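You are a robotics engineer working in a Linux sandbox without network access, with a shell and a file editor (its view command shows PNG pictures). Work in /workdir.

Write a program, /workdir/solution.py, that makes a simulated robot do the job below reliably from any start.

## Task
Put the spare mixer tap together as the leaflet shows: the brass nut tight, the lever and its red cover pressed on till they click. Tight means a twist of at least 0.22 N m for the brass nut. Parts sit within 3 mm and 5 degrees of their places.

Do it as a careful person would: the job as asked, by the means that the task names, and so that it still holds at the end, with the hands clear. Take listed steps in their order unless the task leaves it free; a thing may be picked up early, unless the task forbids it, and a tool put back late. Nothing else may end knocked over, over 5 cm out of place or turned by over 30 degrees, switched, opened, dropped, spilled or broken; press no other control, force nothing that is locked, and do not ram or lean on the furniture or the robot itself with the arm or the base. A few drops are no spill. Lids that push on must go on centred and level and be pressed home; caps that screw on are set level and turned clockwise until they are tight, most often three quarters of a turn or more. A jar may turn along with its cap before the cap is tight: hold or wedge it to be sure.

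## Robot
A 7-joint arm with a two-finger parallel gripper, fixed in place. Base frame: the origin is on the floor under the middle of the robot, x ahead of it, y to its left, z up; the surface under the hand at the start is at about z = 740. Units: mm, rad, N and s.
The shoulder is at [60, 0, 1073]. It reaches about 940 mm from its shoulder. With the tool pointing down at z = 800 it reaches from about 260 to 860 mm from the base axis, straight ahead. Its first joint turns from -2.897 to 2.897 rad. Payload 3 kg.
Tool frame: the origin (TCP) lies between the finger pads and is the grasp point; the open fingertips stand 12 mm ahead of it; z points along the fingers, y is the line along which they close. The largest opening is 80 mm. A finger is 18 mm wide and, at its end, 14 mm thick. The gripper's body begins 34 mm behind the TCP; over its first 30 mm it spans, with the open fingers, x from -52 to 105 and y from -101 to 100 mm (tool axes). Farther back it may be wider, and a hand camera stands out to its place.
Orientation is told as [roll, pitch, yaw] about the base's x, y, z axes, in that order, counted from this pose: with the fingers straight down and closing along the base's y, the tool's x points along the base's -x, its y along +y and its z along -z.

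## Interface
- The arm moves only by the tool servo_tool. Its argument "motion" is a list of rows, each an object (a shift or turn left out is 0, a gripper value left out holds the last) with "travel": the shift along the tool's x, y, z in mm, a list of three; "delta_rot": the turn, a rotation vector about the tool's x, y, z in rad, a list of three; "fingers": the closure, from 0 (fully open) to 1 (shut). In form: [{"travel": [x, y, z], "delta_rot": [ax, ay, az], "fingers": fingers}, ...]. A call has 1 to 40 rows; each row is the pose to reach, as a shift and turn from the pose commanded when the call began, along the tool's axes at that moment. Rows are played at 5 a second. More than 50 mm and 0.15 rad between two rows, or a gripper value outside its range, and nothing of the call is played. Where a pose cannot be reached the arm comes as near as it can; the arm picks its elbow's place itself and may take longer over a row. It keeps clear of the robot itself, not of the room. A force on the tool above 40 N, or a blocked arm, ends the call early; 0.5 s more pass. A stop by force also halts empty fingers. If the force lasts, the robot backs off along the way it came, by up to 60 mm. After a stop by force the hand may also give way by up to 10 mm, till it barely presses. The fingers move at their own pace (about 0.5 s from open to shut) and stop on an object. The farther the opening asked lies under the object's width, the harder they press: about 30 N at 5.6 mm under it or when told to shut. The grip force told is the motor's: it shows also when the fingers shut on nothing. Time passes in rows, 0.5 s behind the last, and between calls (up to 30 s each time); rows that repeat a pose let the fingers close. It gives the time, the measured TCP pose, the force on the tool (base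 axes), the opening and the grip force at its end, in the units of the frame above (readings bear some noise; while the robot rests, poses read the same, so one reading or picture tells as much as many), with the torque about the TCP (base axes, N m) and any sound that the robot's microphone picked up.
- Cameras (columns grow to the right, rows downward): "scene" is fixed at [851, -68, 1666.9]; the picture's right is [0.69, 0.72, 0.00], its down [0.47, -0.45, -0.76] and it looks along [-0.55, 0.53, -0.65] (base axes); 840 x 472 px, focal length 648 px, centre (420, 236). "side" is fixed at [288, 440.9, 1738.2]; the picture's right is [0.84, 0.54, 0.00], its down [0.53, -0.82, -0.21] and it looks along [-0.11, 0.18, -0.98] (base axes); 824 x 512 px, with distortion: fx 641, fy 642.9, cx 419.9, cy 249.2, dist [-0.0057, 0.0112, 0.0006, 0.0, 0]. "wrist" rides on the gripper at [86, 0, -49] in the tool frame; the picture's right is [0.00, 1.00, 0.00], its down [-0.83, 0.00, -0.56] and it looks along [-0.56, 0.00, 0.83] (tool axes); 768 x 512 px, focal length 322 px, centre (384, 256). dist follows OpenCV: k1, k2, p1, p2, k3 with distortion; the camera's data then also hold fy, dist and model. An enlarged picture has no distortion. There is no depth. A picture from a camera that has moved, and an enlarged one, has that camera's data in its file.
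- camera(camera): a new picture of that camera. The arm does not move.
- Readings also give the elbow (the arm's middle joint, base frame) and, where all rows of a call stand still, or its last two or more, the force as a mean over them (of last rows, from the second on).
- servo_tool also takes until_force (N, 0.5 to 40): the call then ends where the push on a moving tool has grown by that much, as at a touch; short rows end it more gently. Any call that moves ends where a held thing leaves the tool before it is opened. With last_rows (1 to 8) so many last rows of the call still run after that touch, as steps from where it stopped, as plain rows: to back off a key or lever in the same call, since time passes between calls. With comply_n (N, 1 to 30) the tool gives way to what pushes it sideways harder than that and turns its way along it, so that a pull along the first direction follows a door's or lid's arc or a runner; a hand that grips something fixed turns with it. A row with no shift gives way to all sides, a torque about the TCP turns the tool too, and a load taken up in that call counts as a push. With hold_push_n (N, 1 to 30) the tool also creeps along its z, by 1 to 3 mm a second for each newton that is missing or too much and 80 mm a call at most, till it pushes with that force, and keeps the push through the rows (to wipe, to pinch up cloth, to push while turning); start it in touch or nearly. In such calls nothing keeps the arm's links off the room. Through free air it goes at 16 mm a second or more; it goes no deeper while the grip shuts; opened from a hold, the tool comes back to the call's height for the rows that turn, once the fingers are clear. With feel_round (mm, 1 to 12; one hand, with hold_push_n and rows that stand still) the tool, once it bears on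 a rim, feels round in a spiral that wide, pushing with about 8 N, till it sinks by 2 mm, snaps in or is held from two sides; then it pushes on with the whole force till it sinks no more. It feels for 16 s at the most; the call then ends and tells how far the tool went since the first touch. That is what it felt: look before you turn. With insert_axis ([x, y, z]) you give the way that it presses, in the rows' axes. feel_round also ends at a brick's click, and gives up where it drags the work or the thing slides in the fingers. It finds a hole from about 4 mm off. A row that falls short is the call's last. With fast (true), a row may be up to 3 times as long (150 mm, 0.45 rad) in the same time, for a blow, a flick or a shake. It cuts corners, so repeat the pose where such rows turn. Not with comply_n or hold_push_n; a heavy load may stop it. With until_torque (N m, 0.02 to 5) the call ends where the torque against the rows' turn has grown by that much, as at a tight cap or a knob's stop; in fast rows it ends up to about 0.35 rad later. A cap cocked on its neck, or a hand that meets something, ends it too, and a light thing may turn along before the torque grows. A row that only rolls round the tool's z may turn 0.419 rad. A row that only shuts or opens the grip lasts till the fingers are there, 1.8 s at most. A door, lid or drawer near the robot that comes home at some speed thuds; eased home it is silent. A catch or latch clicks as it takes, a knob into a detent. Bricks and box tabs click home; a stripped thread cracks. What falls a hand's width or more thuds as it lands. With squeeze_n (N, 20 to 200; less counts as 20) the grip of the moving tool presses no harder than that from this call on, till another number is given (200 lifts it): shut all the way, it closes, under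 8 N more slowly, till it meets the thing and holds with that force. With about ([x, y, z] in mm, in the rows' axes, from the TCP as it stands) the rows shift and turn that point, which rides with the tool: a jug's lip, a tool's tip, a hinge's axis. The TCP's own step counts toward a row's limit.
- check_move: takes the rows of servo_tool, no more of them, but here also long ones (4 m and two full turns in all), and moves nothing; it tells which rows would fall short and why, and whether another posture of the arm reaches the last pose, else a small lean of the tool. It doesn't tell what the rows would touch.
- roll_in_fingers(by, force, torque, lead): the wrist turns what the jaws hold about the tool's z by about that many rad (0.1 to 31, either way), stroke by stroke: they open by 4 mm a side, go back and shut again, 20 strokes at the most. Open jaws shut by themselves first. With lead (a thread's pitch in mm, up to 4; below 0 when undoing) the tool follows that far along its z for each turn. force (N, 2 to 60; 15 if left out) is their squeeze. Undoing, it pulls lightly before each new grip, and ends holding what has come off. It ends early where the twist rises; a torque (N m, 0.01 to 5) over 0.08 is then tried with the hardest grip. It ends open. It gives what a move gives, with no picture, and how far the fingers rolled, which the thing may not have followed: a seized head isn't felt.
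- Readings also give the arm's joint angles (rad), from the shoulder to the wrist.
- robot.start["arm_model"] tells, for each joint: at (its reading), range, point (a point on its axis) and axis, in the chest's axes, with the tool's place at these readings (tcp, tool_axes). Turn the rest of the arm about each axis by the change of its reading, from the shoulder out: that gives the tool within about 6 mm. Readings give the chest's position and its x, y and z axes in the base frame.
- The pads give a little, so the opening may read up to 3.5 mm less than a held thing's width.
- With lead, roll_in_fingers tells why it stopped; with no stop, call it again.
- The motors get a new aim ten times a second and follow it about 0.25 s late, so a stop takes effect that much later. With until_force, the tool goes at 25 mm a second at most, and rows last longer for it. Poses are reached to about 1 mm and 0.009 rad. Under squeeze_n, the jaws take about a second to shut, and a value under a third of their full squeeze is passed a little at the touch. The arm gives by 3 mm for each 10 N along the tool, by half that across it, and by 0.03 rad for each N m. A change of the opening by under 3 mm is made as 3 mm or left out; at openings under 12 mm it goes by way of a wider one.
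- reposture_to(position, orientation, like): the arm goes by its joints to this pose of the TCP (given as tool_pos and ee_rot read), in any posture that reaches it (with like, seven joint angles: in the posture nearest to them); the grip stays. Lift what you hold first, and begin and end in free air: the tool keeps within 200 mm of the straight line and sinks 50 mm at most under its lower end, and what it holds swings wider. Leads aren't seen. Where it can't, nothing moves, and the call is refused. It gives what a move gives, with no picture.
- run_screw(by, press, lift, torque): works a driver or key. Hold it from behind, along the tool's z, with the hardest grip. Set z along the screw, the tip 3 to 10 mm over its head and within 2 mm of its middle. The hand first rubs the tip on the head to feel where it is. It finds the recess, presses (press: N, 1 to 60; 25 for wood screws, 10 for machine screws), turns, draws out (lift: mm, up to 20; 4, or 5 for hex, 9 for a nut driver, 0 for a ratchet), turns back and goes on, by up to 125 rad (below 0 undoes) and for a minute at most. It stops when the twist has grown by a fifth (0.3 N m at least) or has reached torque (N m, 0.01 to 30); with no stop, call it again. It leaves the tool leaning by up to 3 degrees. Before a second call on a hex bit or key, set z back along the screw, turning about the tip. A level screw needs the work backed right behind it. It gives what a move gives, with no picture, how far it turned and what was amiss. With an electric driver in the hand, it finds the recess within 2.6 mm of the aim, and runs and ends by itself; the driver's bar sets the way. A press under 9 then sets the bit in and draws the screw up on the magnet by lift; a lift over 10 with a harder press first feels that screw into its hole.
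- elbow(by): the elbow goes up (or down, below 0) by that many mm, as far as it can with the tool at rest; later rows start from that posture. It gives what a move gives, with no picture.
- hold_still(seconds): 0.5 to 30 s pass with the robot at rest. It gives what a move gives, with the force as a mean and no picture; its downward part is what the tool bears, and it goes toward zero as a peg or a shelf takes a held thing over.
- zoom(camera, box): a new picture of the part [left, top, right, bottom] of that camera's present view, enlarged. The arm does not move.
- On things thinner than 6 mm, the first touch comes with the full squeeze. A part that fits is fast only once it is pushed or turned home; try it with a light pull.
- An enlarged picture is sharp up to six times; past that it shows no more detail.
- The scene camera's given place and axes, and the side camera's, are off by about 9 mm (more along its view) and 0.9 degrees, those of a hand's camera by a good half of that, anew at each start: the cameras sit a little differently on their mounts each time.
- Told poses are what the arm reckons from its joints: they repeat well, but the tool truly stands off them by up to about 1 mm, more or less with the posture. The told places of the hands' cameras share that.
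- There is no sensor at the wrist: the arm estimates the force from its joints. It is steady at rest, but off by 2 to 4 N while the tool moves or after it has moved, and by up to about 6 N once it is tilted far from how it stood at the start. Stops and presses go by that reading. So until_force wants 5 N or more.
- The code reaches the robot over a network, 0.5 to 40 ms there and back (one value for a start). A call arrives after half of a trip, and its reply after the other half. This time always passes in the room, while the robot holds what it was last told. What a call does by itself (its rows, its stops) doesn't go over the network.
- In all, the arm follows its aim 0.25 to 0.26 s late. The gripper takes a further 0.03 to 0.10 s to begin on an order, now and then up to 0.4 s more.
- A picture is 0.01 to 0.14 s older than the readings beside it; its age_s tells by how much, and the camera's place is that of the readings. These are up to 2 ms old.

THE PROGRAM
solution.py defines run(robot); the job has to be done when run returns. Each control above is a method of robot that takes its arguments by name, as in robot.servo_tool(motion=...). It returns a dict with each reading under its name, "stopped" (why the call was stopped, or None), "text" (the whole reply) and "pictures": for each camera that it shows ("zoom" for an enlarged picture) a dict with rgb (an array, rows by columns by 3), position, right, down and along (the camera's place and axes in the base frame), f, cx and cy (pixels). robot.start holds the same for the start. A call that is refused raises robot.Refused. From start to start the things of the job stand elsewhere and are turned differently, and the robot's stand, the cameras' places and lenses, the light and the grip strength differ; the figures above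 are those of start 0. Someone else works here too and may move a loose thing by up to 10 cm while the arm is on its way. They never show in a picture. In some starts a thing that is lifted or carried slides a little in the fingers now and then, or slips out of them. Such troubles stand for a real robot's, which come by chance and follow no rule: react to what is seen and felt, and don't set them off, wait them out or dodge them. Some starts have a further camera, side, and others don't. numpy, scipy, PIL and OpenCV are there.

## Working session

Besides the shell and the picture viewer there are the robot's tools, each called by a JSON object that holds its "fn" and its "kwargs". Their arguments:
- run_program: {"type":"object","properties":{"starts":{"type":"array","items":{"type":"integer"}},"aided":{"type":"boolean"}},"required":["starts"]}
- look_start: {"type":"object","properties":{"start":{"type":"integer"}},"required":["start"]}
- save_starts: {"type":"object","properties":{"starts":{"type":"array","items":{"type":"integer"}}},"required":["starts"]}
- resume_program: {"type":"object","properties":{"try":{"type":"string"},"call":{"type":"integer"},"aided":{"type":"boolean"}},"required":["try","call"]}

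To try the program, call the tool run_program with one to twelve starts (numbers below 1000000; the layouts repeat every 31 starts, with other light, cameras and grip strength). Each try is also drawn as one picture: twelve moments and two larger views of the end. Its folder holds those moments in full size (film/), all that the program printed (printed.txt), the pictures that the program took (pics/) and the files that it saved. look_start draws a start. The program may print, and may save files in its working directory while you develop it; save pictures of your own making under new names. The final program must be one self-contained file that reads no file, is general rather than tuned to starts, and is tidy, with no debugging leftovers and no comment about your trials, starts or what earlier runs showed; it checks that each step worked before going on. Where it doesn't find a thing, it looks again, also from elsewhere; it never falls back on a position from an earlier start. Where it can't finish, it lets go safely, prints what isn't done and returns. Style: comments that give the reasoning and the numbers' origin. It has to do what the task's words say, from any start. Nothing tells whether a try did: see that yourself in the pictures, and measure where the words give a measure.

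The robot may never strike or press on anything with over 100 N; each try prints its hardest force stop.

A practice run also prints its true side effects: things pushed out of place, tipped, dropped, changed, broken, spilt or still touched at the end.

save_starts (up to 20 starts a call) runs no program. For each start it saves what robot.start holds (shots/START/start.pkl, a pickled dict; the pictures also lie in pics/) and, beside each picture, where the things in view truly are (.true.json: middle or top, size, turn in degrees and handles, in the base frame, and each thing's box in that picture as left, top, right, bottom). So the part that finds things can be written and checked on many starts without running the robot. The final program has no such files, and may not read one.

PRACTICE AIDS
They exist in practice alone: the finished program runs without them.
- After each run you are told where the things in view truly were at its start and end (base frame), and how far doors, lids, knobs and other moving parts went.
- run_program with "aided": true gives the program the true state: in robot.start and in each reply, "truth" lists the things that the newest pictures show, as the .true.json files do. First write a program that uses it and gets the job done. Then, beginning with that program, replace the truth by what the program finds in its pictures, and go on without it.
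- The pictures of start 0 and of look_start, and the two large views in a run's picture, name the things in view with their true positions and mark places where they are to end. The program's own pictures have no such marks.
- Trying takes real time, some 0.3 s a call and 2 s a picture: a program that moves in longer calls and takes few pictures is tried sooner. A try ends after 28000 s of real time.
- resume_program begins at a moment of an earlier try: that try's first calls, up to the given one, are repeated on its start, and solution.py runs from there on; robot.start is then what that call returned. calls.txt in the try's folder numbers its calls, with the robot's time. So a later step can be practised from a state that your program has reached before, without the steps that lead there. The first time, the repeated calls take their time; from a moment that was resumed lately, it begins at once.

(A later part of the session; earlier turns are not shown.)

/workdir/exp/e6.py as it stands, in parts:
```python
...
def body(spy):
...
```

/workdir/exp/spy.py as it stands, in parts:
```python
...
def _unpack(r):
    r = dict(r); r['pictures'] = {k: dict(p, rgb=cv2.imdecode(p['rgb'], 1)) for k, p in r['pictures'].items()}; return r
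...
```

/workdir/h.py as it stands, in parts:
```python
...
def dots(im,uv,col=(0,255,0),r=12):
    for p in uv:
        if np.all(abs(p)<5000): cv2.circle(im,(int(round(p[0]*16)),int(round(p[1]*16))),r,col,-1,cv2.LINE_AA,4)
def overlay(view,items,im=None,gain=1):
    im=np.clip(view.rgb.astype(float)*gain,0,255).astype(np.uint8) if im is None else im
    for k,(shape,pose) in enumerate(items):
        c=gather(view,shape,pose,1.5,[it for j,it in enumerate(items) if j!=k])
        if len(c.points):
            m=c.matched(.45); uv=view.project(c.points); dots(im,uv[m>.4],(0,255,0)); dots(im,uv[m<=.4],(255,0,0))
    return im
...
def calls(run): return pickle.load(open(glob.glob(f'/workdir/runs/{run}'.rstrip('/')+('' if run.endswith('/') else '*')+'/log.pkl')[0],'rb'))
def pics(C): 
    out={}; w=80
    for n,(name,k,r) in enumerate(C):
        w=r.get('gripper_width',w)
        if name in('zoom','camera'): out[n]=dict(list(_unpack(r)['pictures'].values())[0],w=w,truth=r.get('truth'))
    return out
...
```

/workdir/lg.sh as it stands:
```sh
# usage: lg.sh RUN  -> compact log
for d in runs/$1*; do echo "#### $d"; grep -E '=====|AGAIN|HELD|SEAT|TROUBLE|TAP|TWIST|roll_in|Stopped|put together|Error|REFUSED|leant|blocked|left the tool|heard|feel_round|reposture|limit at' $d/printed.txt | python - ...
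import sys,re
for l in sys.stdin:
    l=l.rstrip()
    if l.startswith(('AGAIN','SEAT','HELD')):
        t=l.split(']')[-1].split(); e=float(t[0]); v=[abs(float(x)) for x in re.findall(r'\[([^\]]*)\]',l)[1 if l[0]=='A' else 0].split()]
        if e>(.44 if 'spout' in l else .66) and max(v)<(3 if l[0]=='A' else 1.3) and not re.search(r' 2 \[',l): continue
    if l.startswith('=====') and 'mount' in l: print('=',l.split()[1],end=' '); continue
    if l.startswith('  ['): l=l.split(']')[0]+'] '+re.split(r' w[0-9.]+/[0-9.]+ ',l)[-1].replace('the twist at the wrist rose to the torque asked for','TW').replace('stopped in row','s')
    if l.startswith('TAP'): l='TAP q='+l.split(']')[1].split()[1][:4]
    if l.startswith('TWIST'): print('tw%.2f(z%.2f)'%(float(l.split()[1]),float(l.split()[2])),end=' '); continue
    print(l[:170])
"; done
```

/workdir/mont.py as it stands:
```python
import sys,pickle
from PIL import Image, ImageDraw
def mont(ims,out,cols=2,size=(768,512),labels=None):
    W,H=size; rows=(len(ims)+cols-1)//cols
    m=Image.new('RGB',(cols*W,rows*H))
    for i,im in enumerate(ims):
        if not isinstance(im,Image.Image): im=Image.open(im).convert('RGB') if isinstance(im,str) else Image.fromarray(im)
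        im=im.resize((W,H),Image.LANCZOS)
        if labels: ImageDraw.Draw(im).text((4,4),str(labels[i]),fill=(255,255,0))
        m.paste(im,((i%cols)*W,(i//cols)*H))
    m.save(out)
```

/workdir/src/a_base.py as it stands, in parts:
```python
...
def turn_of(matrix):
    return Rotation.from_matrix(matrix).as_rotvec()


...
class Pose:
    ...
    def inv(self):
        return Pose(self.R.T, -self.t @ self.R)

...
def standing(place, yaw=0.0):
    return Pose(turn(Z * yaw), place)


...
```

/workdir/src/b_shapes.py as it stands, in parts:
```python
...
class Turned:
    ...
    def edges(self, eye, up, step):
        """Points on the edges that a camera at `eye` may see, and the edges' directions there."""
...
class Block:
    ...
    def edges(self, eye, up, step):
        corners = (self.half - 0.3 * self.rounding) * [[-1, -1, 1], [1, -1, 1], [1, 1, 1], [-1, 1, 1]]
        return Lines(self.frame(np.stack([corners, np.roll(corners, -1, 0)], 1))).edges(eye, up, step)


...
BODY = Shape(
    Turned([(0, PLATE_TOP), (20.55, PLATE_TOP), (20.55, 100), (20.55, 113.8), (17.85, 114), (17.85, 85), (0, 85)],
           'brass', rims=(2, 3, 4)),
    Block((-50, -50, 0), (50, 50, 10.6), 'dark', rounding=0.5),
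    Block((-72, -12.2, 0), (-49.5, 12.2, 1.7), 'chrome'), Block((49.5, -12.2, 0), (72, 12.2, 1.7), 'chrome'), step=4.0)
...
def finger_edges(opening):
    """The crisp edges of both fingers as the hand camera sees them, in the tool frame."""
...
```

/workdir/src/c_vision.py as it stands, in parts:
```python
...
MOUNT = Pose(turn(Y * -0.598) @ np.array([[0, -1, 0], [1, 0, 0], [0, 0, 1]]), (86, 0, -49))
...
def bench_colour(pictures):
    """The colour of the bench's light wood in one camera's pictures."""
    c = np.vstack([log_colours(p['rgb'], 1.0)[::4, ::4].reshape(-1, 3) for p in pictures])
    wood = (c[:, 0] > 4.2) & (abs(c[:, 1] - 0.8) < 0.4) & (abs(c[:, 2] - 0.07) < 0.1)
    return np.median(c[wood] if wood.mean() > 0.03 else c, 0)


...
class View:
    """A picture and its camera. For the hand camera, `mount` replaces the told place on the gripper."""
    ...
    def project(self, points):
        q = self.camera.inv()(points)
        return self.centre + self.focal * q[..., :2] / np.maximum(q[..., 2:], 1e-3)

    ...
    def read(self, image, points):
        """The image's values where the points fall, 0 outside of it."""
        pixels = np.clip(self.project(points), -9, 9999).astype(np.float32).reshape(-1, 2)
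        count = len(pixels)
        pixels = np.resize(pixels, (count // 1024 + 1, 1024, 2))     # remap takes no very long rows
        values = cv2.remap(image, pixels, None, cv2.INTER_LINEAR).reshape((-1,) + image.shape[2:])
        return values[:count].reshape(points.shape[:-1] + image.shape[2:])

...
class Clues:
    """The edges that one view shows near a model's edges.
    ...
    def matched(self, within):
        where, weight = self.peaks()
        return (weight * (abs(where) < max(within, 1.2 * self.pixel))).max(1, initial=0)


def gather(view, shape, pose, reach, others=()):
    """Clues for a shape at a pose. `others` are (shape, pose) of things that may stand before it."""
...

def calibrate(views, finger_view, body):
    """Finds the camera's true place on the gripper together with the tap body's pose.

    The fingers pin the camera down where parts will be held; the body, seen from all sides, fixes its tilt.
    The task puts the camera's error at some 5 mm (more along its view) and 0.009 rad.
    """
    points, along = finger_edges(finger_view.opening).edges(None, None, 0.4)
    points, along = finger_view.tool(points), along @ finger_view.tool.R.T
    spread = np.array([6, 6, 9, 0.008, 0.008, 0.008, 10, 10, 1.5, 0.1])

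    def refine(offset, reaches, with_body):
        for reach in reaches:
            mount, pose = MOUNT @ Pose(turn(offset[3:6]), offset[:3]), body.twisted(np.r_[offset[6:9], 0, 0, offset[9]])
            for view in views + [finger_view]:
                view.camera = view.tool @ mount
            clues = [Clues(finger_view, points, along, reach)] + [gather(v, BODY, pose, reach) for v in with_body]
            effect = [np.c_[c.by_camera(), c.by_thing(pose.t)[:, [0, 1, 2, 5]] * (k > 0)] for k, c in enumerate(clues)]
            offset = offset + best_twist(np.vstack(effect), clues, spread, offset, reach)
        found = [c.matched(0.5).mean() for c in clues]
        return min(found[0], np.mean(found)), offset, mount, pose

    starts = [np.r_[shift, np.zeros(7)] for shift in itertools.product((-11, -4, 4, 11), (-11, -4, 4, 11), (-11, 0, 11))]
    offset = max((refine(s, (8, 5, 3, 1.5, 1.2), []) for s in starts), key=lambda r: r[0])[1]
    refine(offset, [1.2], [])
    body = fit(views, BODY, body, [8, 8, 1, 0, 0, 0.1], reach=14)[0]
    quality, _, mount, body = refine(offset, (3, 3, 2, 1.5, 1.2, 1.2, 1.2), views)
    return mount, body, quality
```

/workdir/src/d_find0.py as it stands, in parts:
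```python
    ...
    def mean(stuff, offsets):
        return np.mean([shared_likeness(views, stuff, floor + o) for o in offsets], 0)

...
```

```bash
cd /workdir; sed -i "s/if e>(.44/if e<.45 and re.search(r' 2 \\\\[',l) or e>(.44/" lg.sh; sed -i 's/=====|AGAIN/^===== |WAYS|AGAIN/' lg.sh;  for s in 93 97 99 103; do sh lg.sh 024_start$s | cut -c1-150 | awk 'NR<48'; done
```

```text
#### runs/024_start93
TAP q=0.31
TAP q=0.32
TAP q=0.33
TAP q=0.34
Stopped: the tap's body wasn't found. Not done: base seal, plinth ring, slip ring, spout, slip ring, cartridge, brass nut, dome cover, lever, red cove
#### runs/024_start97
TAP q=0.81
= 0 = 1 = 2   [67] heard: thud | s 12: the held thing left the tool; the commanded pose is now the measured one
TROUBLE the slip ring slipped in the fingers
SEAT slip ring 2 [ 0.19 -0.32 -0.2 ] [ 0.09 -0.06 -0.  ] 0.57 0.1034158244729042
SEAT slip ring 2 [ 0.52 -0.14 -0.36] [ 6.57 -8.11 -0.34] 0.63 0.09402148425579071
SEAT slip ring 2 [ 0.3  -0.45 -5.46] [-0.14 -0.72 -0.01] 0.82 0.1067977324128151
WAYS slip ring [(0.95, 0.0, [719.0, 220.0, 765.0]), (0.95, 0.0, [719.0, 220.0, 765.0]), (0.95, 0.0, [719.0, 220.0, 765.0]), (0.95, 0.0, [719.0, 220.0,
= 2   [97] s 6: the held thing left the tool; the commanded pose is now the measured one
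TROUBLE the slip ring slipped in the fingers
WAYS slip ring [(0.88, 0.0, [652.0, 122.0, 744.0]), (0.88, 0.0, [652.0, 122.0, 744.0]), (0.88, 0.0, [652.0, 121.0, 745.0]), (0.88, 0.0, [652.0, 122.0,
= 2   [125] s 4: the held thing left the tool; the commanded pose is now the measured one
TROUBLE the slip ring slipped in the fingers
WAYS slip ring [(0.88, 0.0, [650.0, 120.0, 745.0]), (0.88, 0.0, [650.0, 120.0, 745.0]), (0.88, 0.0, [650.0, 120.0, 745.0]), (0.88, 0.0, [650.0, 120.0,
= 2 ===== 3 slip ring [ 500.88 -311.81  741.1 ] [ 0. -0. 12.] 72.2
  [174] heard: thud | s 20: the held thing left the tool; the commanded pose is now the measured one
TROUBLE the slip ring slipped in the fingers
WAYS slip ring [(0.92, 0.0, [670.0, -85.0, 745.0]), (0.92, 0.0, [670.0, -85.0, 744.0]), (0.92, 0.0, [670.0, -85.0, 744.0]), (0.92, 0.0, [670.0, -85.0,
= 3 SEAT spout 2 [ 0.39 -0.19  0.15] [-0.79 -0.33 -1.36] 0.58 0.8209322094917297
= 4 = 5 = 6   [275] fingers rolled: 17.977 | strokes: 7
  [279] fingers rolled: 3.997 | strokes: 5
  [283] fingers rolled: 3.037 | strokes: 5 | stopped: TW
tw0.37(z-0.11) = 7 = 8   [357] heard: snap | s 14: FORCE
= 9   [374] heard: snap | s 15: FORCE
The tap is put together.
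#### runs/024_start99
TAP q=0.80
= 0   [38] heard: thud
===== 1 spout [ 94.12 431.8  746.66] [-0.64  0.37 41.24] 71
= 1 = 2 ===== 3 cartridge [476.67 431.72 740.  ] [ 0.38  0.05 48.06] 39.1
===== 3 red cover [587.09 363.01 740.02] [ 0.02  0.01 15.97] 33.8
= 3 = 4 = 5 = 6   [189] fingers rolled: 17.977 | strokes: 7
  [193] fingers rolled: 2.862 | strokes: 4 | stopped: TW
tw0.47(z-0.04) = 7 = 8   [275] heard: snap | s 17: FORCE
= 9 TROUBLE the fingers didn't get hold of the red cover
WAYS red cover [(0.95, 3.14, [583.0, 270.0, 744.0]), (0.84, 0.0, [583.0, 271.0, 747.0]), (0.84, 0.0, [583.0, 271.0, 747.0]), (0.62, 1.96, [584.0, 272.
===== 9 red cover [467.66 389.4  777.84] [ 0.54  0.7  -4.87] 33.8
WAYS red cover [(0.95, 3.14, [450.0, 439.0, 745.0]), (0.85, 0.0, [450.0, 439.0, 747.0]), (0.85, 0.0, [450.0, 439.0, 747.0]), (0.64, 1.96, [450.0, 440.
===== 9 red cover [408.4  392.56 777.91] [-0.88  0.12 -4.87] 33.8
WAYS red cover [(0.93, 1.58, [401.0, 404.0, 749.0]), (0.93, 1.58, [401.0, 404.0, 749.0]), (0.92, 1.58, [401.0, 404.0, 748.0]), (0.69, 1.58, [398.0, 40
===== 9 red cover [401.58 394.53 749.33] [ 0.    7.34 12.97] 33.8
WAYS red cover [(0.96, 3.14, [398.0, 400.0, 745.0]), (0.86, 0.0, [399.0, 400.0, 747.0]), (0.86, 0.0, [399.0, 400.0, 747.0]), (0.65, 1.96, [399.0, 401.
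===== 9 red cover [408.41 392.4  777.94] [-0.88  0.12 -4.87] 33.8
WAYS red cover [(0.95, 3.14, [414.0, 393.0, 747.0]), (0.75, 0.0, [415.0, 393.0, 749.0]), (0.75, 0.0, [415.0, 393.0, 749.0]), (0.62, 1.97, [416.0, 394.
===== 9 red cover [408.38 392.66 777.98] [-0.88  0.12 -2.87] 33.8
WAYS red cover [(0.92, 1.58, [374.0, 374.0, 749.0]), (0.92, 1.58, [374.0, 374.0, 749.0]), (0.92, 1.58, [374.0, 374.0, 749.0]), (0.7, 1.58, [372.0, 372
===== 9 red cover [372.38 393.02 749.31] [ 0.    7.34 12.97] 33.8
WAYS red cover [(0.95, 3.14, [375.0, 391.0, 745.0]), (0.86, 0.0, [375.0, 391.0, 747.0]), (0.86, 0.0, [375.0, 391.0, 747.0]), (0.64, 1.96, [375.0, 392.
===== 9 red cover [371.25 398.89 777.9 ] [-0.88  0.12 -4.87] 33.8
WAYS red cover [(0.95, 3.14, [404.0, 421.0, 745.0]), (0.86, 0.0, [405.0, 421.0, 747.0]), (0.86, 0.0, [405.0, 421.0, 747.0]), (0.63, 1.95, [405.0, 422.
===== 9 red cover [400.76 424.95 777.96] [-0.88  0.12 -4.87] 33.8
WAYS red cover [(0.93, 1.58, [392.0, 427.0, 749.0]), (0.92, 1.58, [392.0, 427.0, 749.0]), (0.92, 1.58, [392.0, 427.0, 749.0]), (0.69, 1.58, [389.0, 42
===== 9 red cover [395.43 426.65 749.3 ] [ 0.    7.34 12.97] 33.8
WAYS red cover [(0.95, 3.14, [398.0, 427.0, 745.0]), (0.87, 0.0, [398.0, 427.0, 747.0]), (0.87, 0.0, [398.0, 427.0, 747.0]), (0.63, 1.95, [399.0, 427.
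===== 9 red cover [400.78 424.82 777.92] [-0.88  0.12 -4.87] 33.8
WAYS red cover [(0.95, 3.14, [444.0, 475.0, 747.0]), (0.76, 0.0, [444.0, 476.0, 749.0]), (0.76, 0.0, [444.0, 476.0, 749.0]), (0.62, 1.97, [445.0, 476.
===== 9 red cover [434.77 395.01 777.86] [-0.88  0.12 -2.87] 33.8
WAYS red cover [(0.93, 1.58, [370.0, 415.0, 749.0]), (0.93, 1.58, [370.0, 415.0, 749.0]), (0.72, 1.57, [367.0, 417.0, 749.0]), (0.71, 1.57, [367.0, 41
===== 9 red cover [361.8  426.67 749.38] [ 0.    7.34 12.97] 33.8
WAYS red cover [(0.95, 3.14, [364.0, 426.0, 745.0]), (0.87, 0.0, [364.0, 426.0, 747.0]), (0.87, 0.0, [364.0, 426.0, 747.0]), (0.63, 1.96, [364.0, 427.
===== 9 red cover [367.58 424.71 777.99] [-0.88  0.12 -4.87] 33.8
WAYS red cover [(0.95, 3.14, [373.0, 428.0, 747.0]), (0.76, 0.0, [374.0, 429.0, 749.0]), (0.76, 0.0, [374.0, 429.0, 749.0]), (0.61, 1.96, [374.0, 430.
===== 9 red cover [379.15 441.14 778.02] [-0.88  0.12 -1.87] 33.8
WAYS red cover [(0.95, 3.14, [359.0, 433.0, 747.0]), (0.76, 0.0, [359.0, 434.0, 749.0]), (0.76, 0.0, [359.0, 434.0, 749.0]), (0.61, 1.95, [359.0, 435.
===== 9 red cover [367.59 424.63 778.02] [-0.88  0.12 -1.87] 33.8
WAYS red cover [(0.95, 3.14, [345.0, 427.0, 747.0]), (0.76, 0.0, [345.0, 428.0, 749.0]), (0.76, 0.0, [345.0, 428.0, 749.0]), (0.62, 1.97, [346.0, 428.
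===== 9 red cover [346.   439.4  778.14] [-0.88  0.12 -1.87] 33.8
WAYS red cover [(0.86, 1.59, [341.0, 434.0, 749.0]), (0.86, 1.59, [341.0, 434.0, 749.0]), (0.67, 1.56, [344.0, 434.0, 749.0]), (0.67, 1.55, [344.0, 43
===== 9 red cover [342.4  438.76 749.36] [ 0.    7.34 12.97] 33.8
Stopped: the red cover doesn't come to sit in its place. Not done: red cover.
#### runs/024_start103
TAP q=0.80
= 0 HELD base seal [-1.6  0.  -0.4] [ 1.36 -0.08 -0.  ] 0.9
===== 1 plinth ring [455.84 502.9  740.11] [ 0.39  0.   14.06] 74.5
= 1 = 2 ===== 3 dome cover [430.21 522.06 740.  ] [ 0.1   0.37 23.06] 73.4
===== 3 cartridge [176.02 424.44 740.  ] [ 0.23  0.23 49.43] 39.1
===== 3 red cover [ 23.45 438.48 740.02] [ 0.    0.02 15.97] 33.8
= 3 = 4 = 5 HELD cartridge [-0.57  0.07  1.73] [ 0.12 -0.16 -0.02] 0.48
HELD cartridge [0.17 0.08 7.63] [ 0.13  1.22 -0.26] 0.83
= 6   [205] fingers rolled: 17.802 | strokes: 7
  [210] fingers rolled: 3.997 | strokes: 5
  [217] fingers rolled: 3.054 | strokes: 5 | stopped: TW
tw0.65(z-0.07) = 7 = 8   [297] heard: snap | s 18: FORCE
= 9   [307] heard: thud | s 14: the held thing left the tool; the commanded pose is now the measured one
TROUBLE the red cover slipped in the fingers
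WAYS red cover [(0.94, 3.13, [76.0, 513.0, 744.0]), (0.87, 0.01, [76.0, 513.0, 747.0]), (0.87, 0.01, [76.0, 513.0, 747.0]), (0.63, 1.92, [77.0, 514.0,
===== 9 red cover [237.59 451.57 777.08] [ 0.23 -0.85 -4.87] 33.8
WAYS red cover [(0.84, 1.55, [266.0, 471.0, 748.0]), (0.84, 1.55, [266.0, 471.0, 748.0]), (0.67, 1.6, [269.0, 472.0, 749.0]), (0.67, 1.6, [269.0, 472.
===== 9 red cover [272.96 476.91 749.37] [ 0.    7.34 12.97] 33.8
WAYS red cover [(0.95, 3.13, [275.0, 478.0, 745.0]), (0.86, 0.01, [275.0, 478.0, 747.0]), (0.86, 0.01, [275.0, 478.0, 747.0]), (0.64, 1.92, [275.0, 47
===== 9 red cover [276.19 478.63 778.5 ] [-0.88  0.12 -4.87] 33.8
WAYS red cover [(0.92, 1.58, [345.0, 471.0, 749.0]), (0.92, 1.58, [345.0, 471.0, 749.0]), (0.92, 1.58, [345.0, 471.0, 749.0]), (0.75, 1.58, [346.0, 46
===== 9 red cover [346.47 450.06 748.96] [-0.   7.5  9. ] 33.8
WAYS red cover [(0.91, 1.54, [344.0, 459.0, 748.0]), (0.91, 1.54, [344.0, 459.0, 748.0]), (0.7, 1.61, [343.0, 456.0, 748.0]), (0.7, 1.61, [343.0, 456.
===== 9 red cover [352.74 456.07 749.33] [ 0.    7.34 12.97] 33.8
WAYS red cover [(0.95, 3.13, [351.0, 456.0, 744.0]), (0.86, 0.01, [351.0, 456.0, 747.0]), (0.86, 0.01, [351.0, 456.0, 747.0]), (0.63, 1.9, [351.0, 457
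===== 9 red cover [299.76 467.39 778.42] [-0.34  0.82 -4.87] 33.8
WAYS red cover [(0.95, 3.13, [327.0, 490.0, 744.0]), (0.86, 0.01, [328.0, 491.0, 747.0]), (0.86, 0.01, [328.0, 491.0, 747.0]), (0.65, 1.92, [327.0, 49
===== 9 red cover [343.16 487.49 778.49] [-0.88  0.12 -4.87] 33.8
WAYS red cover [(0.94, 3.13, [350.0, 464.0, 744.0]), (0.86, 0.01, [350.0, 464.0, 747.0]), (0.86, 0.01, [350.0, 464.0, 747.0]), (0.65, 1.94, [351.0, 46
===== 9 red cover [299.79 467.32 778.28] [-0.34  0.82 -4.87] 33.8
WAYS red cover [(0.93, 1.58, [294.0, 466.0, 749.0]), (0.93, 1.58, [294.0, 466.0, 749.0]), (0.93, 1.58, [294.0, 466.0, 749.0]), (0.69, 1.58, [291.0, 46
===== 9 red cover [296.55 465.64 749.32] [ 0.    7.34 12.97] 33.8
  [576] s 24: the held thing left the tool; the commanded pose is now the measured one
TROUBLE the red cover slipped in the fingers
WAYS red cover [(0.95, 3.13, [270.0, 512.0, 747.0]), (0.78, 0.01, [270.0, 512.0, 749.0]), (0.78, 0.01, [270.0, 512.0, 749.0]), (0.65, 1.96, [271.0, 51
===== 9 red cover [276.25 478.52 778.33] [-0.88  0.12 -2.87] 33.8
WAYS red cover [(0.94, 1.54, [262.0, 440.0, 749.0]), (0.93, 1.54, [262.0, 440.0, 749.0]), (0.93, 1.54, [263.0, 440.0, 749.0]), (0.74, 1.61, [262.0, 43
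===== 9 red cover [251.7  432.96 748.87] [-0.   7.5  9. ] 33.8
WAYS red cover [(0.92, 1.54, [254.0, 439.0, 749.0]), (0.92, 1.54, [254.0, 439.0, 749.0]), (0.92, 1.54, [254.0, 439.0, 749.0]), (0.72, 1.61, [253.0, 43
===== 9 red cover [256.97 439.93 749.36] [ 0.    7.34 12.97] 33.8
WAYS red cover [(0.95, 3.13, [259.0, 441.0, 745.0]), (0.86, 0.01, [259.0, 441.0, 747.0]), (0.86, 0.01, [259.0, 441.0, 747.0]), (0.65, 1.95, [259.0, 44
===== 9 red cover [259.97 442.1  778.49] [-0.88  0.12 -4.87] 33.8
WAYS red cover [(0.95, 3.13, [298.0, 462.0, 745.0]), (0.86, 0.01, [298.0, 462.0, 747.0]), (0.86, 0.01, [298.0, 462.0, 747.0]), (0.66, 1.95, [297.0, 46
===== 9 red cover [299.67 467.55 778.51] [-0.88  0.12 -4.87] 33.8
WAYS red cover [(0.94, 3.14, [361.0, 464.0, 746.0]), (0.78, 0.0, [362.0, 465.0, 749.0]), (0.78, 0.0, [362.0, 465.0, 749.0]), (0.63, 1.9, [362.0, 466.0
===== 9 red cover [367.12 473.22 778.05] [-0.88  0.12 -2.87] 33.8
```

```bash
cd /workdir; export OMP_NUM_THREADS=1; grep -n "TAP" runs/024_start93/printed.txt | cut -c1-150; grep -n "pic" runs/024_start93/printed.txt | head -14 | tr '\n' ' '; cat > t43.py <<'E'
from h import *
C=calls('024_start93'); P=pics(C); ns=sorted(P)[6:14]; print(ns)
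ims=[cv2.resize(P[n]['rgb'],(384,256)) for n in ns]
im=np.vstack([np.hstack(ims[k:k+4]) for k in range(0,8,4)])
cv2.imwrite('pics/t43.png',im[...,::-1])
E
python t43.py; grep -A32 "^===== 8 lever" runs/024_start97/printed.txt | grep -v miss | cut -c1-170
```

```text
31:TAP [228.93 618.41 738.39] 0.0002771564427560727 0.31852673653505065 [ -0.29   3.05 -16.2 ]
45:TAP [229.01 618.22 738.07] -0.0020052848041436765 0.3285591691265423 [ -0.25   3.08 -16.2 ]
75:TAP [229.01 618.22 738.13] 0.0014773319887546393 0.3306113964626663 [ -0.21   3.16 -15.78]
87:TAP [228.97 618.33 737.98] -0.0020078875847798867 0.3454234513443441 [ -0.26   2.98 -16.32]
3:  [2] pic 6:  [4] pic 9:  [6] pic 12:  [8] pic 15:  [10] pic 18:  [12] pic 21:  [14] pic 24:  [16] pic 28:  [19] pic 30:  [21] pic 35:  [24] pic 38:  [26] pic 42:  [29] pic 44:  [31] pic [14, 16, 19, 21, 24, 26, 29, 31]
===== 8 lever mount [ 0.  0. 18.] 59
  [338] t746.8 25  [705.4 -178.3 818.0] [-0.002 -0.001 -1.964] F[-0.6 0.8 -1.8] T[-0.07 -0.13 -0.07] w58.9/0.1 
  [339] t748.0 elbow by=400 [705.3 -178.2 818.2] [0.0 -0.001 -1.964] F[0.0 -1.4 -1.1] T[0.16 -0.07 -0.19] w58.9/0.2 out of reach approached as far as the arm can: row 1
  [340] pic
AGAIN lever [ 705.6  -176.34  740.13] [0.26 0.51 0.13] [-0. -0. -0.] 0.71 0.8265932202339172
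  [341] t749.4 3  [705.4 -177.4 803.2] [0.0 -0.002 -1.972] F[-1.4 1.7 -1.3] T[-0.24 -0.14 -0.09] w58.9/0.1 
  [342] t752.3 12 until_force=6.0 [705.6 -177.8 761.4] [0.0 -0.002 -1.972] F[-0.8 1.5 -0.7] T[-0.1 0.08 -0.1] w58.9/0.1 
  [343] t753.2 2 until_force=6.0 [705.3 -177.2 758.3] [0.003 0.007 -1.972] F[-1.4 1.2 -0.5] T[-0.16 -0.09 -0.18] w58.9/0.2 
  [344] t754.6 3 squeeze_n=60 [705.3 -177.1 758.3] [0.005 0.007 -1.972] F[-0.5 1.3 -1.1] T[-0.18 -0.07 -0.23] w42.8/33.3 
  [345] t756.5 7 until_force=20 [705.8 -176.6 774.6] [0.003 0.007 -1.972] F[-0.9 1.3 -1.7] T[-0.21 -0.12 -0.18] w42.8/32.3 
  [346] t763.5 32  [680.6 -22.4 925.2] [-0.002 -0.003 0.864] F[-0.9 0.2 -1.6] T[0.02 -0.16 -0.38] w42.8/32.8 
  [347] t765.8 9  [668.4 20.1 924.8] [0.003 0.005 1.702] F[-0.6 0.6 -3.0] T[-0.17 -0.08 -0.18] w42.8/32.5 
  [348] pic
HELD lever [-0.12 -0.32  0.14] [-0.02 -0.11  1.01] 0.76
  [349] t766.9 2  [668.1 19.8 917.0] [0.002 0.0 1.717] F[-0.7 -0.3 -0.9] T[-0.18 -0.06 0.03] w42.7/31.9 
  [350] t767.8 2  [668.9 19.1 914.3] [0.002 0.0 1.717] F[-1.1 1.2 -2.3] T[-0.27 -0.09 -0.01] w42.7/32.3 
  [351] t768.7 2  [668.0 19.6 914.3] [-0.004 0.007 1.718] F[0.5 0.6 -2.0] T[-0.21 0.01 -0.11] w42.7/32.1 
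  [352] t769.6 2  [668.6 18.9 914.7] [0.002 0.0 1.709] F[-1.6 2.1 -1.2] T[-0.35 -0.2 -0.12] w42.7/32.1 
  [353] t770.6 2  [668.0 19.7 914.5] [-0.003 0.009 1.717] F[0.2 0.3 -2.2] T[-0.12 -0.08 -0.21] w42.7/32.2 
  [354] t773.1 10 until_force=6.0 [668.6 19.5 904.2] [0.0 0.002 1.709] F[-0.1 0.7 -3.5] T[-0.27 0.0 -0.09] w42.7/32.6 
ENTRY lever 145.65325673310087 [-0.1  0.7 -3.5]
```

View /workdir/pics/t43.png

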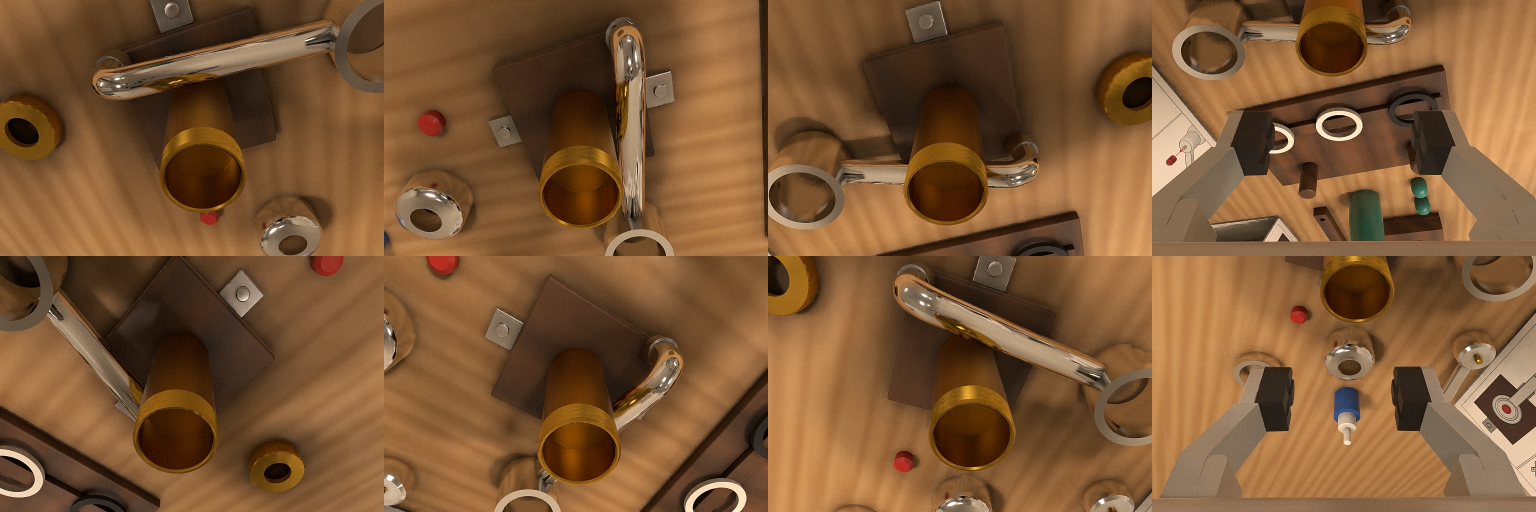

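```bash
cd /workdir; export OMP_NUM_THREADS=1; grep -h "^TAP" runs/0*/printed.txt | awk -F'[][]' '{print $4}' | sort -u | python -c "
import sys,numpy as np
a=np.array([[float(x) for x in l.split()] for l in sys.stdin if len(l.split())==3]); print(len(a),a.mean(0),a.std(0),a.min(0),a.max(0))"; cat > t47.py <<'E'
from h import *
C=calls('024_start93'); P=pics(C)
bench=bench_colour([P[n] for n in sorted(P)[:6]])
ims=[]
for ns in ((14,16,19,21),(24,26,29,31)):
    V=[View(P[n],bench,MOUNT,P[n]['w']) for n in ns]
    post=np.array([229,618,740.])
    m,t,q=calibrate(V[:3],V[3],standing(post,0)); d=MOUNT.inv()@m; print(d.t,turn_of(d.R)*1000,t.t,q)
    f=V[3]; pts,al=finger_edges(f.opening).edges(None,None,.4); c=Clues(f,f.tool(pts),al@f.tool.R.T,1.2); mm=c.matched(.5); print('fingers',mm.mean(),[gather(v,BODY,t,1.2).matched(.5).mean() for v in V[:3]])
    im=f.rgb.copy(); uv=f.project(c.points); dots(im,uv[mm>.4],(0,255,0),8); dots(im,uv[mm<=.4],(255,0,0),8); ims.append(np.hstack([im,overlay(V[1],[(BODY,t)])]))
cv2.imwrite('pics/t43.png',np.vstack(ims)[...,::-1])
E
python t47.py
```

```text
45 [-0.776       0.30666667 -0.94222222] [2.69589927 3.09367958 8.75421064] [ -5.64  -5.93 -16.32] [ 5.47  6.54 20.14]
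[ -0.07   2.8  -15.49] [7.3  3.82 3.7 ] [228.94 618.42 737.7 ] 0.36851787956961407
fingers 0.36851787956961407 [np.float64(0.7289982623551344), np.float64(0.7638994502233626), np.float64(0.7970026803577043)]
[ -0.24   3.08 -16.2 ] [7.68 4.17 2.89] [229.01 618.22 738.07] 0.3291083500509107
fingers 0.3291083500509107 [np.float64(0.7813941895631147), np.float64(0.7720703894161889), np.float64(0.7848675625330084)]
```

View /workdir/pics/t43.png

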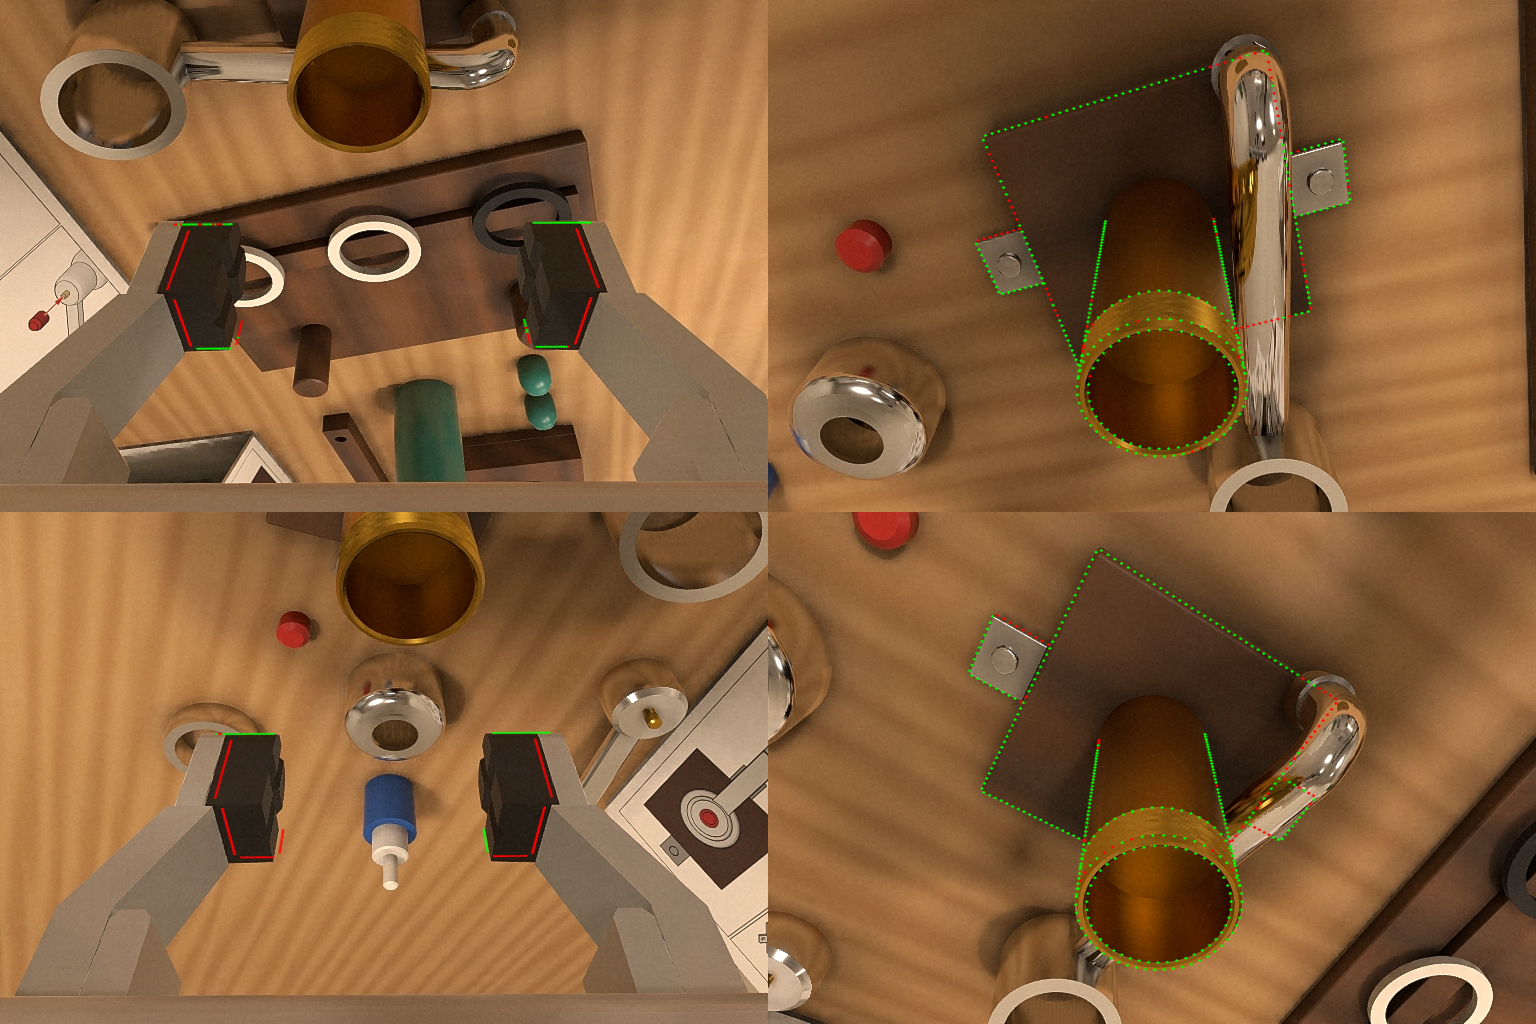

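```bash
cd /workdir; export OMP_NUM_THREADS=1; cat > t47.py <<'E'
from h import *
import inspect
src=open('src/c_vision.py').read(); src=src[src.index('def calibrate'):]
src=src.replace("    offset = max((refine","    R=sorted((refine(s, (8, 5, 3, 1.5, 1.2), []) for s in starts), key=lambda r: -r[0])\n    for r in R[:48:6]: print('   ',round(r[0],2),r[1][:3],r[1][3:6]*1000)\n    offset = max((refine").replace("    quality, _,","    print('body',body.t)\n    quality, _,")
exec(src)
C=calls('024_start93'); P=pics(C)
bench=bench_colour([P[n] for n in sorted(P)[:6]])
for ns in ((14,16,19,21),(24,26,29,31)):
    V=[View(P[n],bench,MOUNT,P[n]['w']) for n in ns]; print(P[ns[3]]['w'],P[ns[3]]['f'],_unpack(C[0][2])['pictures']['wrist']['f'], [ (C[n][0],C[n][2].get('gripper_width')) for n in (ns[3]-1,ns[3],ns[3]+1)])
    post=np.array([229,618,740.])
    m,t,q=calibrate(V[:3],V[3],standing(post,0)); d=MOUNT.inv()@m; print(d.t,turn_of(d.R)*1000,t.t,q)
E
python t47.py; grep -h "^TAP" runs/02[34]*/printed.txt | cut -c1-110
```

```text
TAP [563.57 379.41 740.06] -0.7827180329749179 0.8308144504047908 [-0.76  0.65  2.97]
TAP [279.7  668.7  740.35] 0.0009410999267281156 0.7748305593497221 [ 2.15  2.96 20.14]
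TAP [618.38 -29.05 740.7 ] -1.5619803678100803 0.7837264684459617 [-4.88 -1.86 -7.39]
TAP [228.86 618.16 739.51] 0.006049443413927591 0.774458743358183 [ -1.54  -5.33 -12.39]
TAP [230.7  618.92 740.48] -0.0024660254378745528 0.8028173378861471 [ 0.52 -0.78 -1.99]
TAP [230.55 617.91 739.18] -0.0011434658260341753 0.791360737861844 [-0.1   2.99 -4.23]
TAP [181.29 617.22 740.17] -0.0013041564371969825 0.7852597583894795 [-0.41 -1.52 -4.62]
TAP [ 617.1  -128.6   739.92] -1.576987429136677 0.8037242892400065 [-5.64  6.17 -0.56]
TAP [667.91  19.73 740.45] -1.5694324810132065 0.7951359722182586 [ 5.47 -0.78 -0.09]
TAP [231.4  619.42 739.4 ] 0.006973460031485779 0.7732311797456286 [-0.31  0.35 12.87]
TAP [457.22 486.19 739.76] -0.7778396204797681 0.8181149392716568 [ 1.94 -5.93 -1.66]
TAP [179.57 668.26 739.98] 0.0020499451809773907 0.8093053152119736 [ 1.6  -5.49  3.64]
TAP [228.09 617.68 739.4 ] 0.0017969704318637762 0.7938947107405364 [-2.82  1.15  3.87]
TAP [279.02 667.99 740.32] 0.0009839423129812388 0.8098151447908203 [ 2.64 -2.32 -3.48]
TAP [228.8  618.16 739.49] 0.006213872381207016 0.7672299165444184 [ -1.53  -5.31 -12.36]
TAP [228.93 618.41 738.39] 0.0002771564427560727 0.31852673653505065 [ -0.29   3.05 -16.2 ]
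TAP [229.01 618.22 738.07] -0.0020052848041436765 0.3285591691265423 [ -0.25   3.08 -16.2 ]
TAP [229.01 618.22 738.13] 0.0014773319887546393 0.3306113964626663 [ -0.21   3.16 -15.78]
TAP [228.97 618.33 737.98] -0.0020078875847798867 0.3454234513443441 [ -0.26   2.98 -16.32]
TAP [179.23 619.06 739.88] -0.00028025657524137693 0.8120198238847512 [ 2.08  5.48 11.  ]
TAP [181.27 667.06 738.84] 0.006154193899098741 0.7942569368721891 [0.54 6.54 1.43]
TAP [ 617.34 -129.52  740.17] -1.569583470848464 0.8358579910496859 [ 0.93 -2.22  2.84]
TAP [668.49  20.94 740.12] -1.5740161270222353 0.810066793694438 [-4.12 -1.97  2.55]
TAP [230.51 619.06 740.27] -0.0014411988455039623 0.8178687533743649 [-4.24  0.55  3.38]
TAP [229.32 617.35 740.28] 0.0019420944301236304 0.8099743323721807 [-4.87 -4.58  4.93]Traceback (most recent call last):
  File "/workdir/t47.py", line 9, in <module>
    V=[View(P[n],bench,MOUNT,P[n]['w']) for n in ns]; print(P[ns[3]]['w'],P[ns[3]]['f'],_unpack(C[0][2])['pictures']['wrist']['f'], [ (C[n][0],C[n][2].get('gripper_width')) for n in (ns[3]-1,ns[3],ns[3]+1)])
                                                                                        ^^^^^^^
NameError: name '_unpack' is not defined
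```

```bash
cd /workdir; export OMP_NUM_THREADS=1; sed -i "s/_unpack(C\[0\]\[2\])/C[0][2]/" t47.py; python t47.py
```

```text
55.9 551.9 321.9 [('servo_tool', 55.9), ('zoom', None), ('servo_tool', 80.1)]
    0.95 [ -0.04   3.4  -11.83] [ 0.39  3.5  -1.19]
    0.95 [ -0.04   3.4  -11.83] [ 0.39  3.5  -1.19]
    0.59 [-2.05  5.26 -5.99] [-1.01 -1.13 -5.72]
    0.39 [ 6.27 -5.    0.96] [1.26 5.18 3.25]
    0.37 [6.06 9.01 2.88] [-0.96  2.27  1.18]
    0.37 [12.97 -4.19 -0.57] [ 1.2   0.5  -2.64]
    0.35 [14.78 -3.46  1.04] [ 1.03  3.15 -0.9 ]
    0.28 [-6.54 -5.56 -0.51] [ 1.52 -2.13  1.06]
body [229.07 618.82 739.72]
[ -0.07   2.8  -15.49] [7.3  3.82 3.7 ] [228.94 618.42 737.7 ] 0.36851787956961407
40.0 551.9 321.9 [('servo_tool', 40.0), ('zoom', None), ('servo_tool', 80.1)]
    0.96 [  0.15   3.34 -12.01] [0.81 2.54 1.31]
    0.96 [  0.15   3.34 -12.01] [0.81 2.54 1.3 ]
    0.96 [  0.15   3.34 -12.01] [0.81 2.54 1.3 ]
    0.42 [  7.91   1.01 -20.05] [-0.65  1.98 -0.92]
    0.35 [ 0.21 -5.35  8.83] [2.4  2.18 2.2 ]
    0.29 [-12.87  -2.48   1.33] [ 0.67 -2.16  0.27]
    0.27 [ 5.72 -4.86  1.4 ] [0.77 3.18 3.64]
    0.25 [-10.61  -8.88  -9.26] [ 0.68 -2.51 -2.43]
body [228.78 617.36 740.15]
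[ -0.24   3.08 -16.2 ] [7.68 4.17 2.89] [229.01 618.22 738.07] 0.3291083500509107
```

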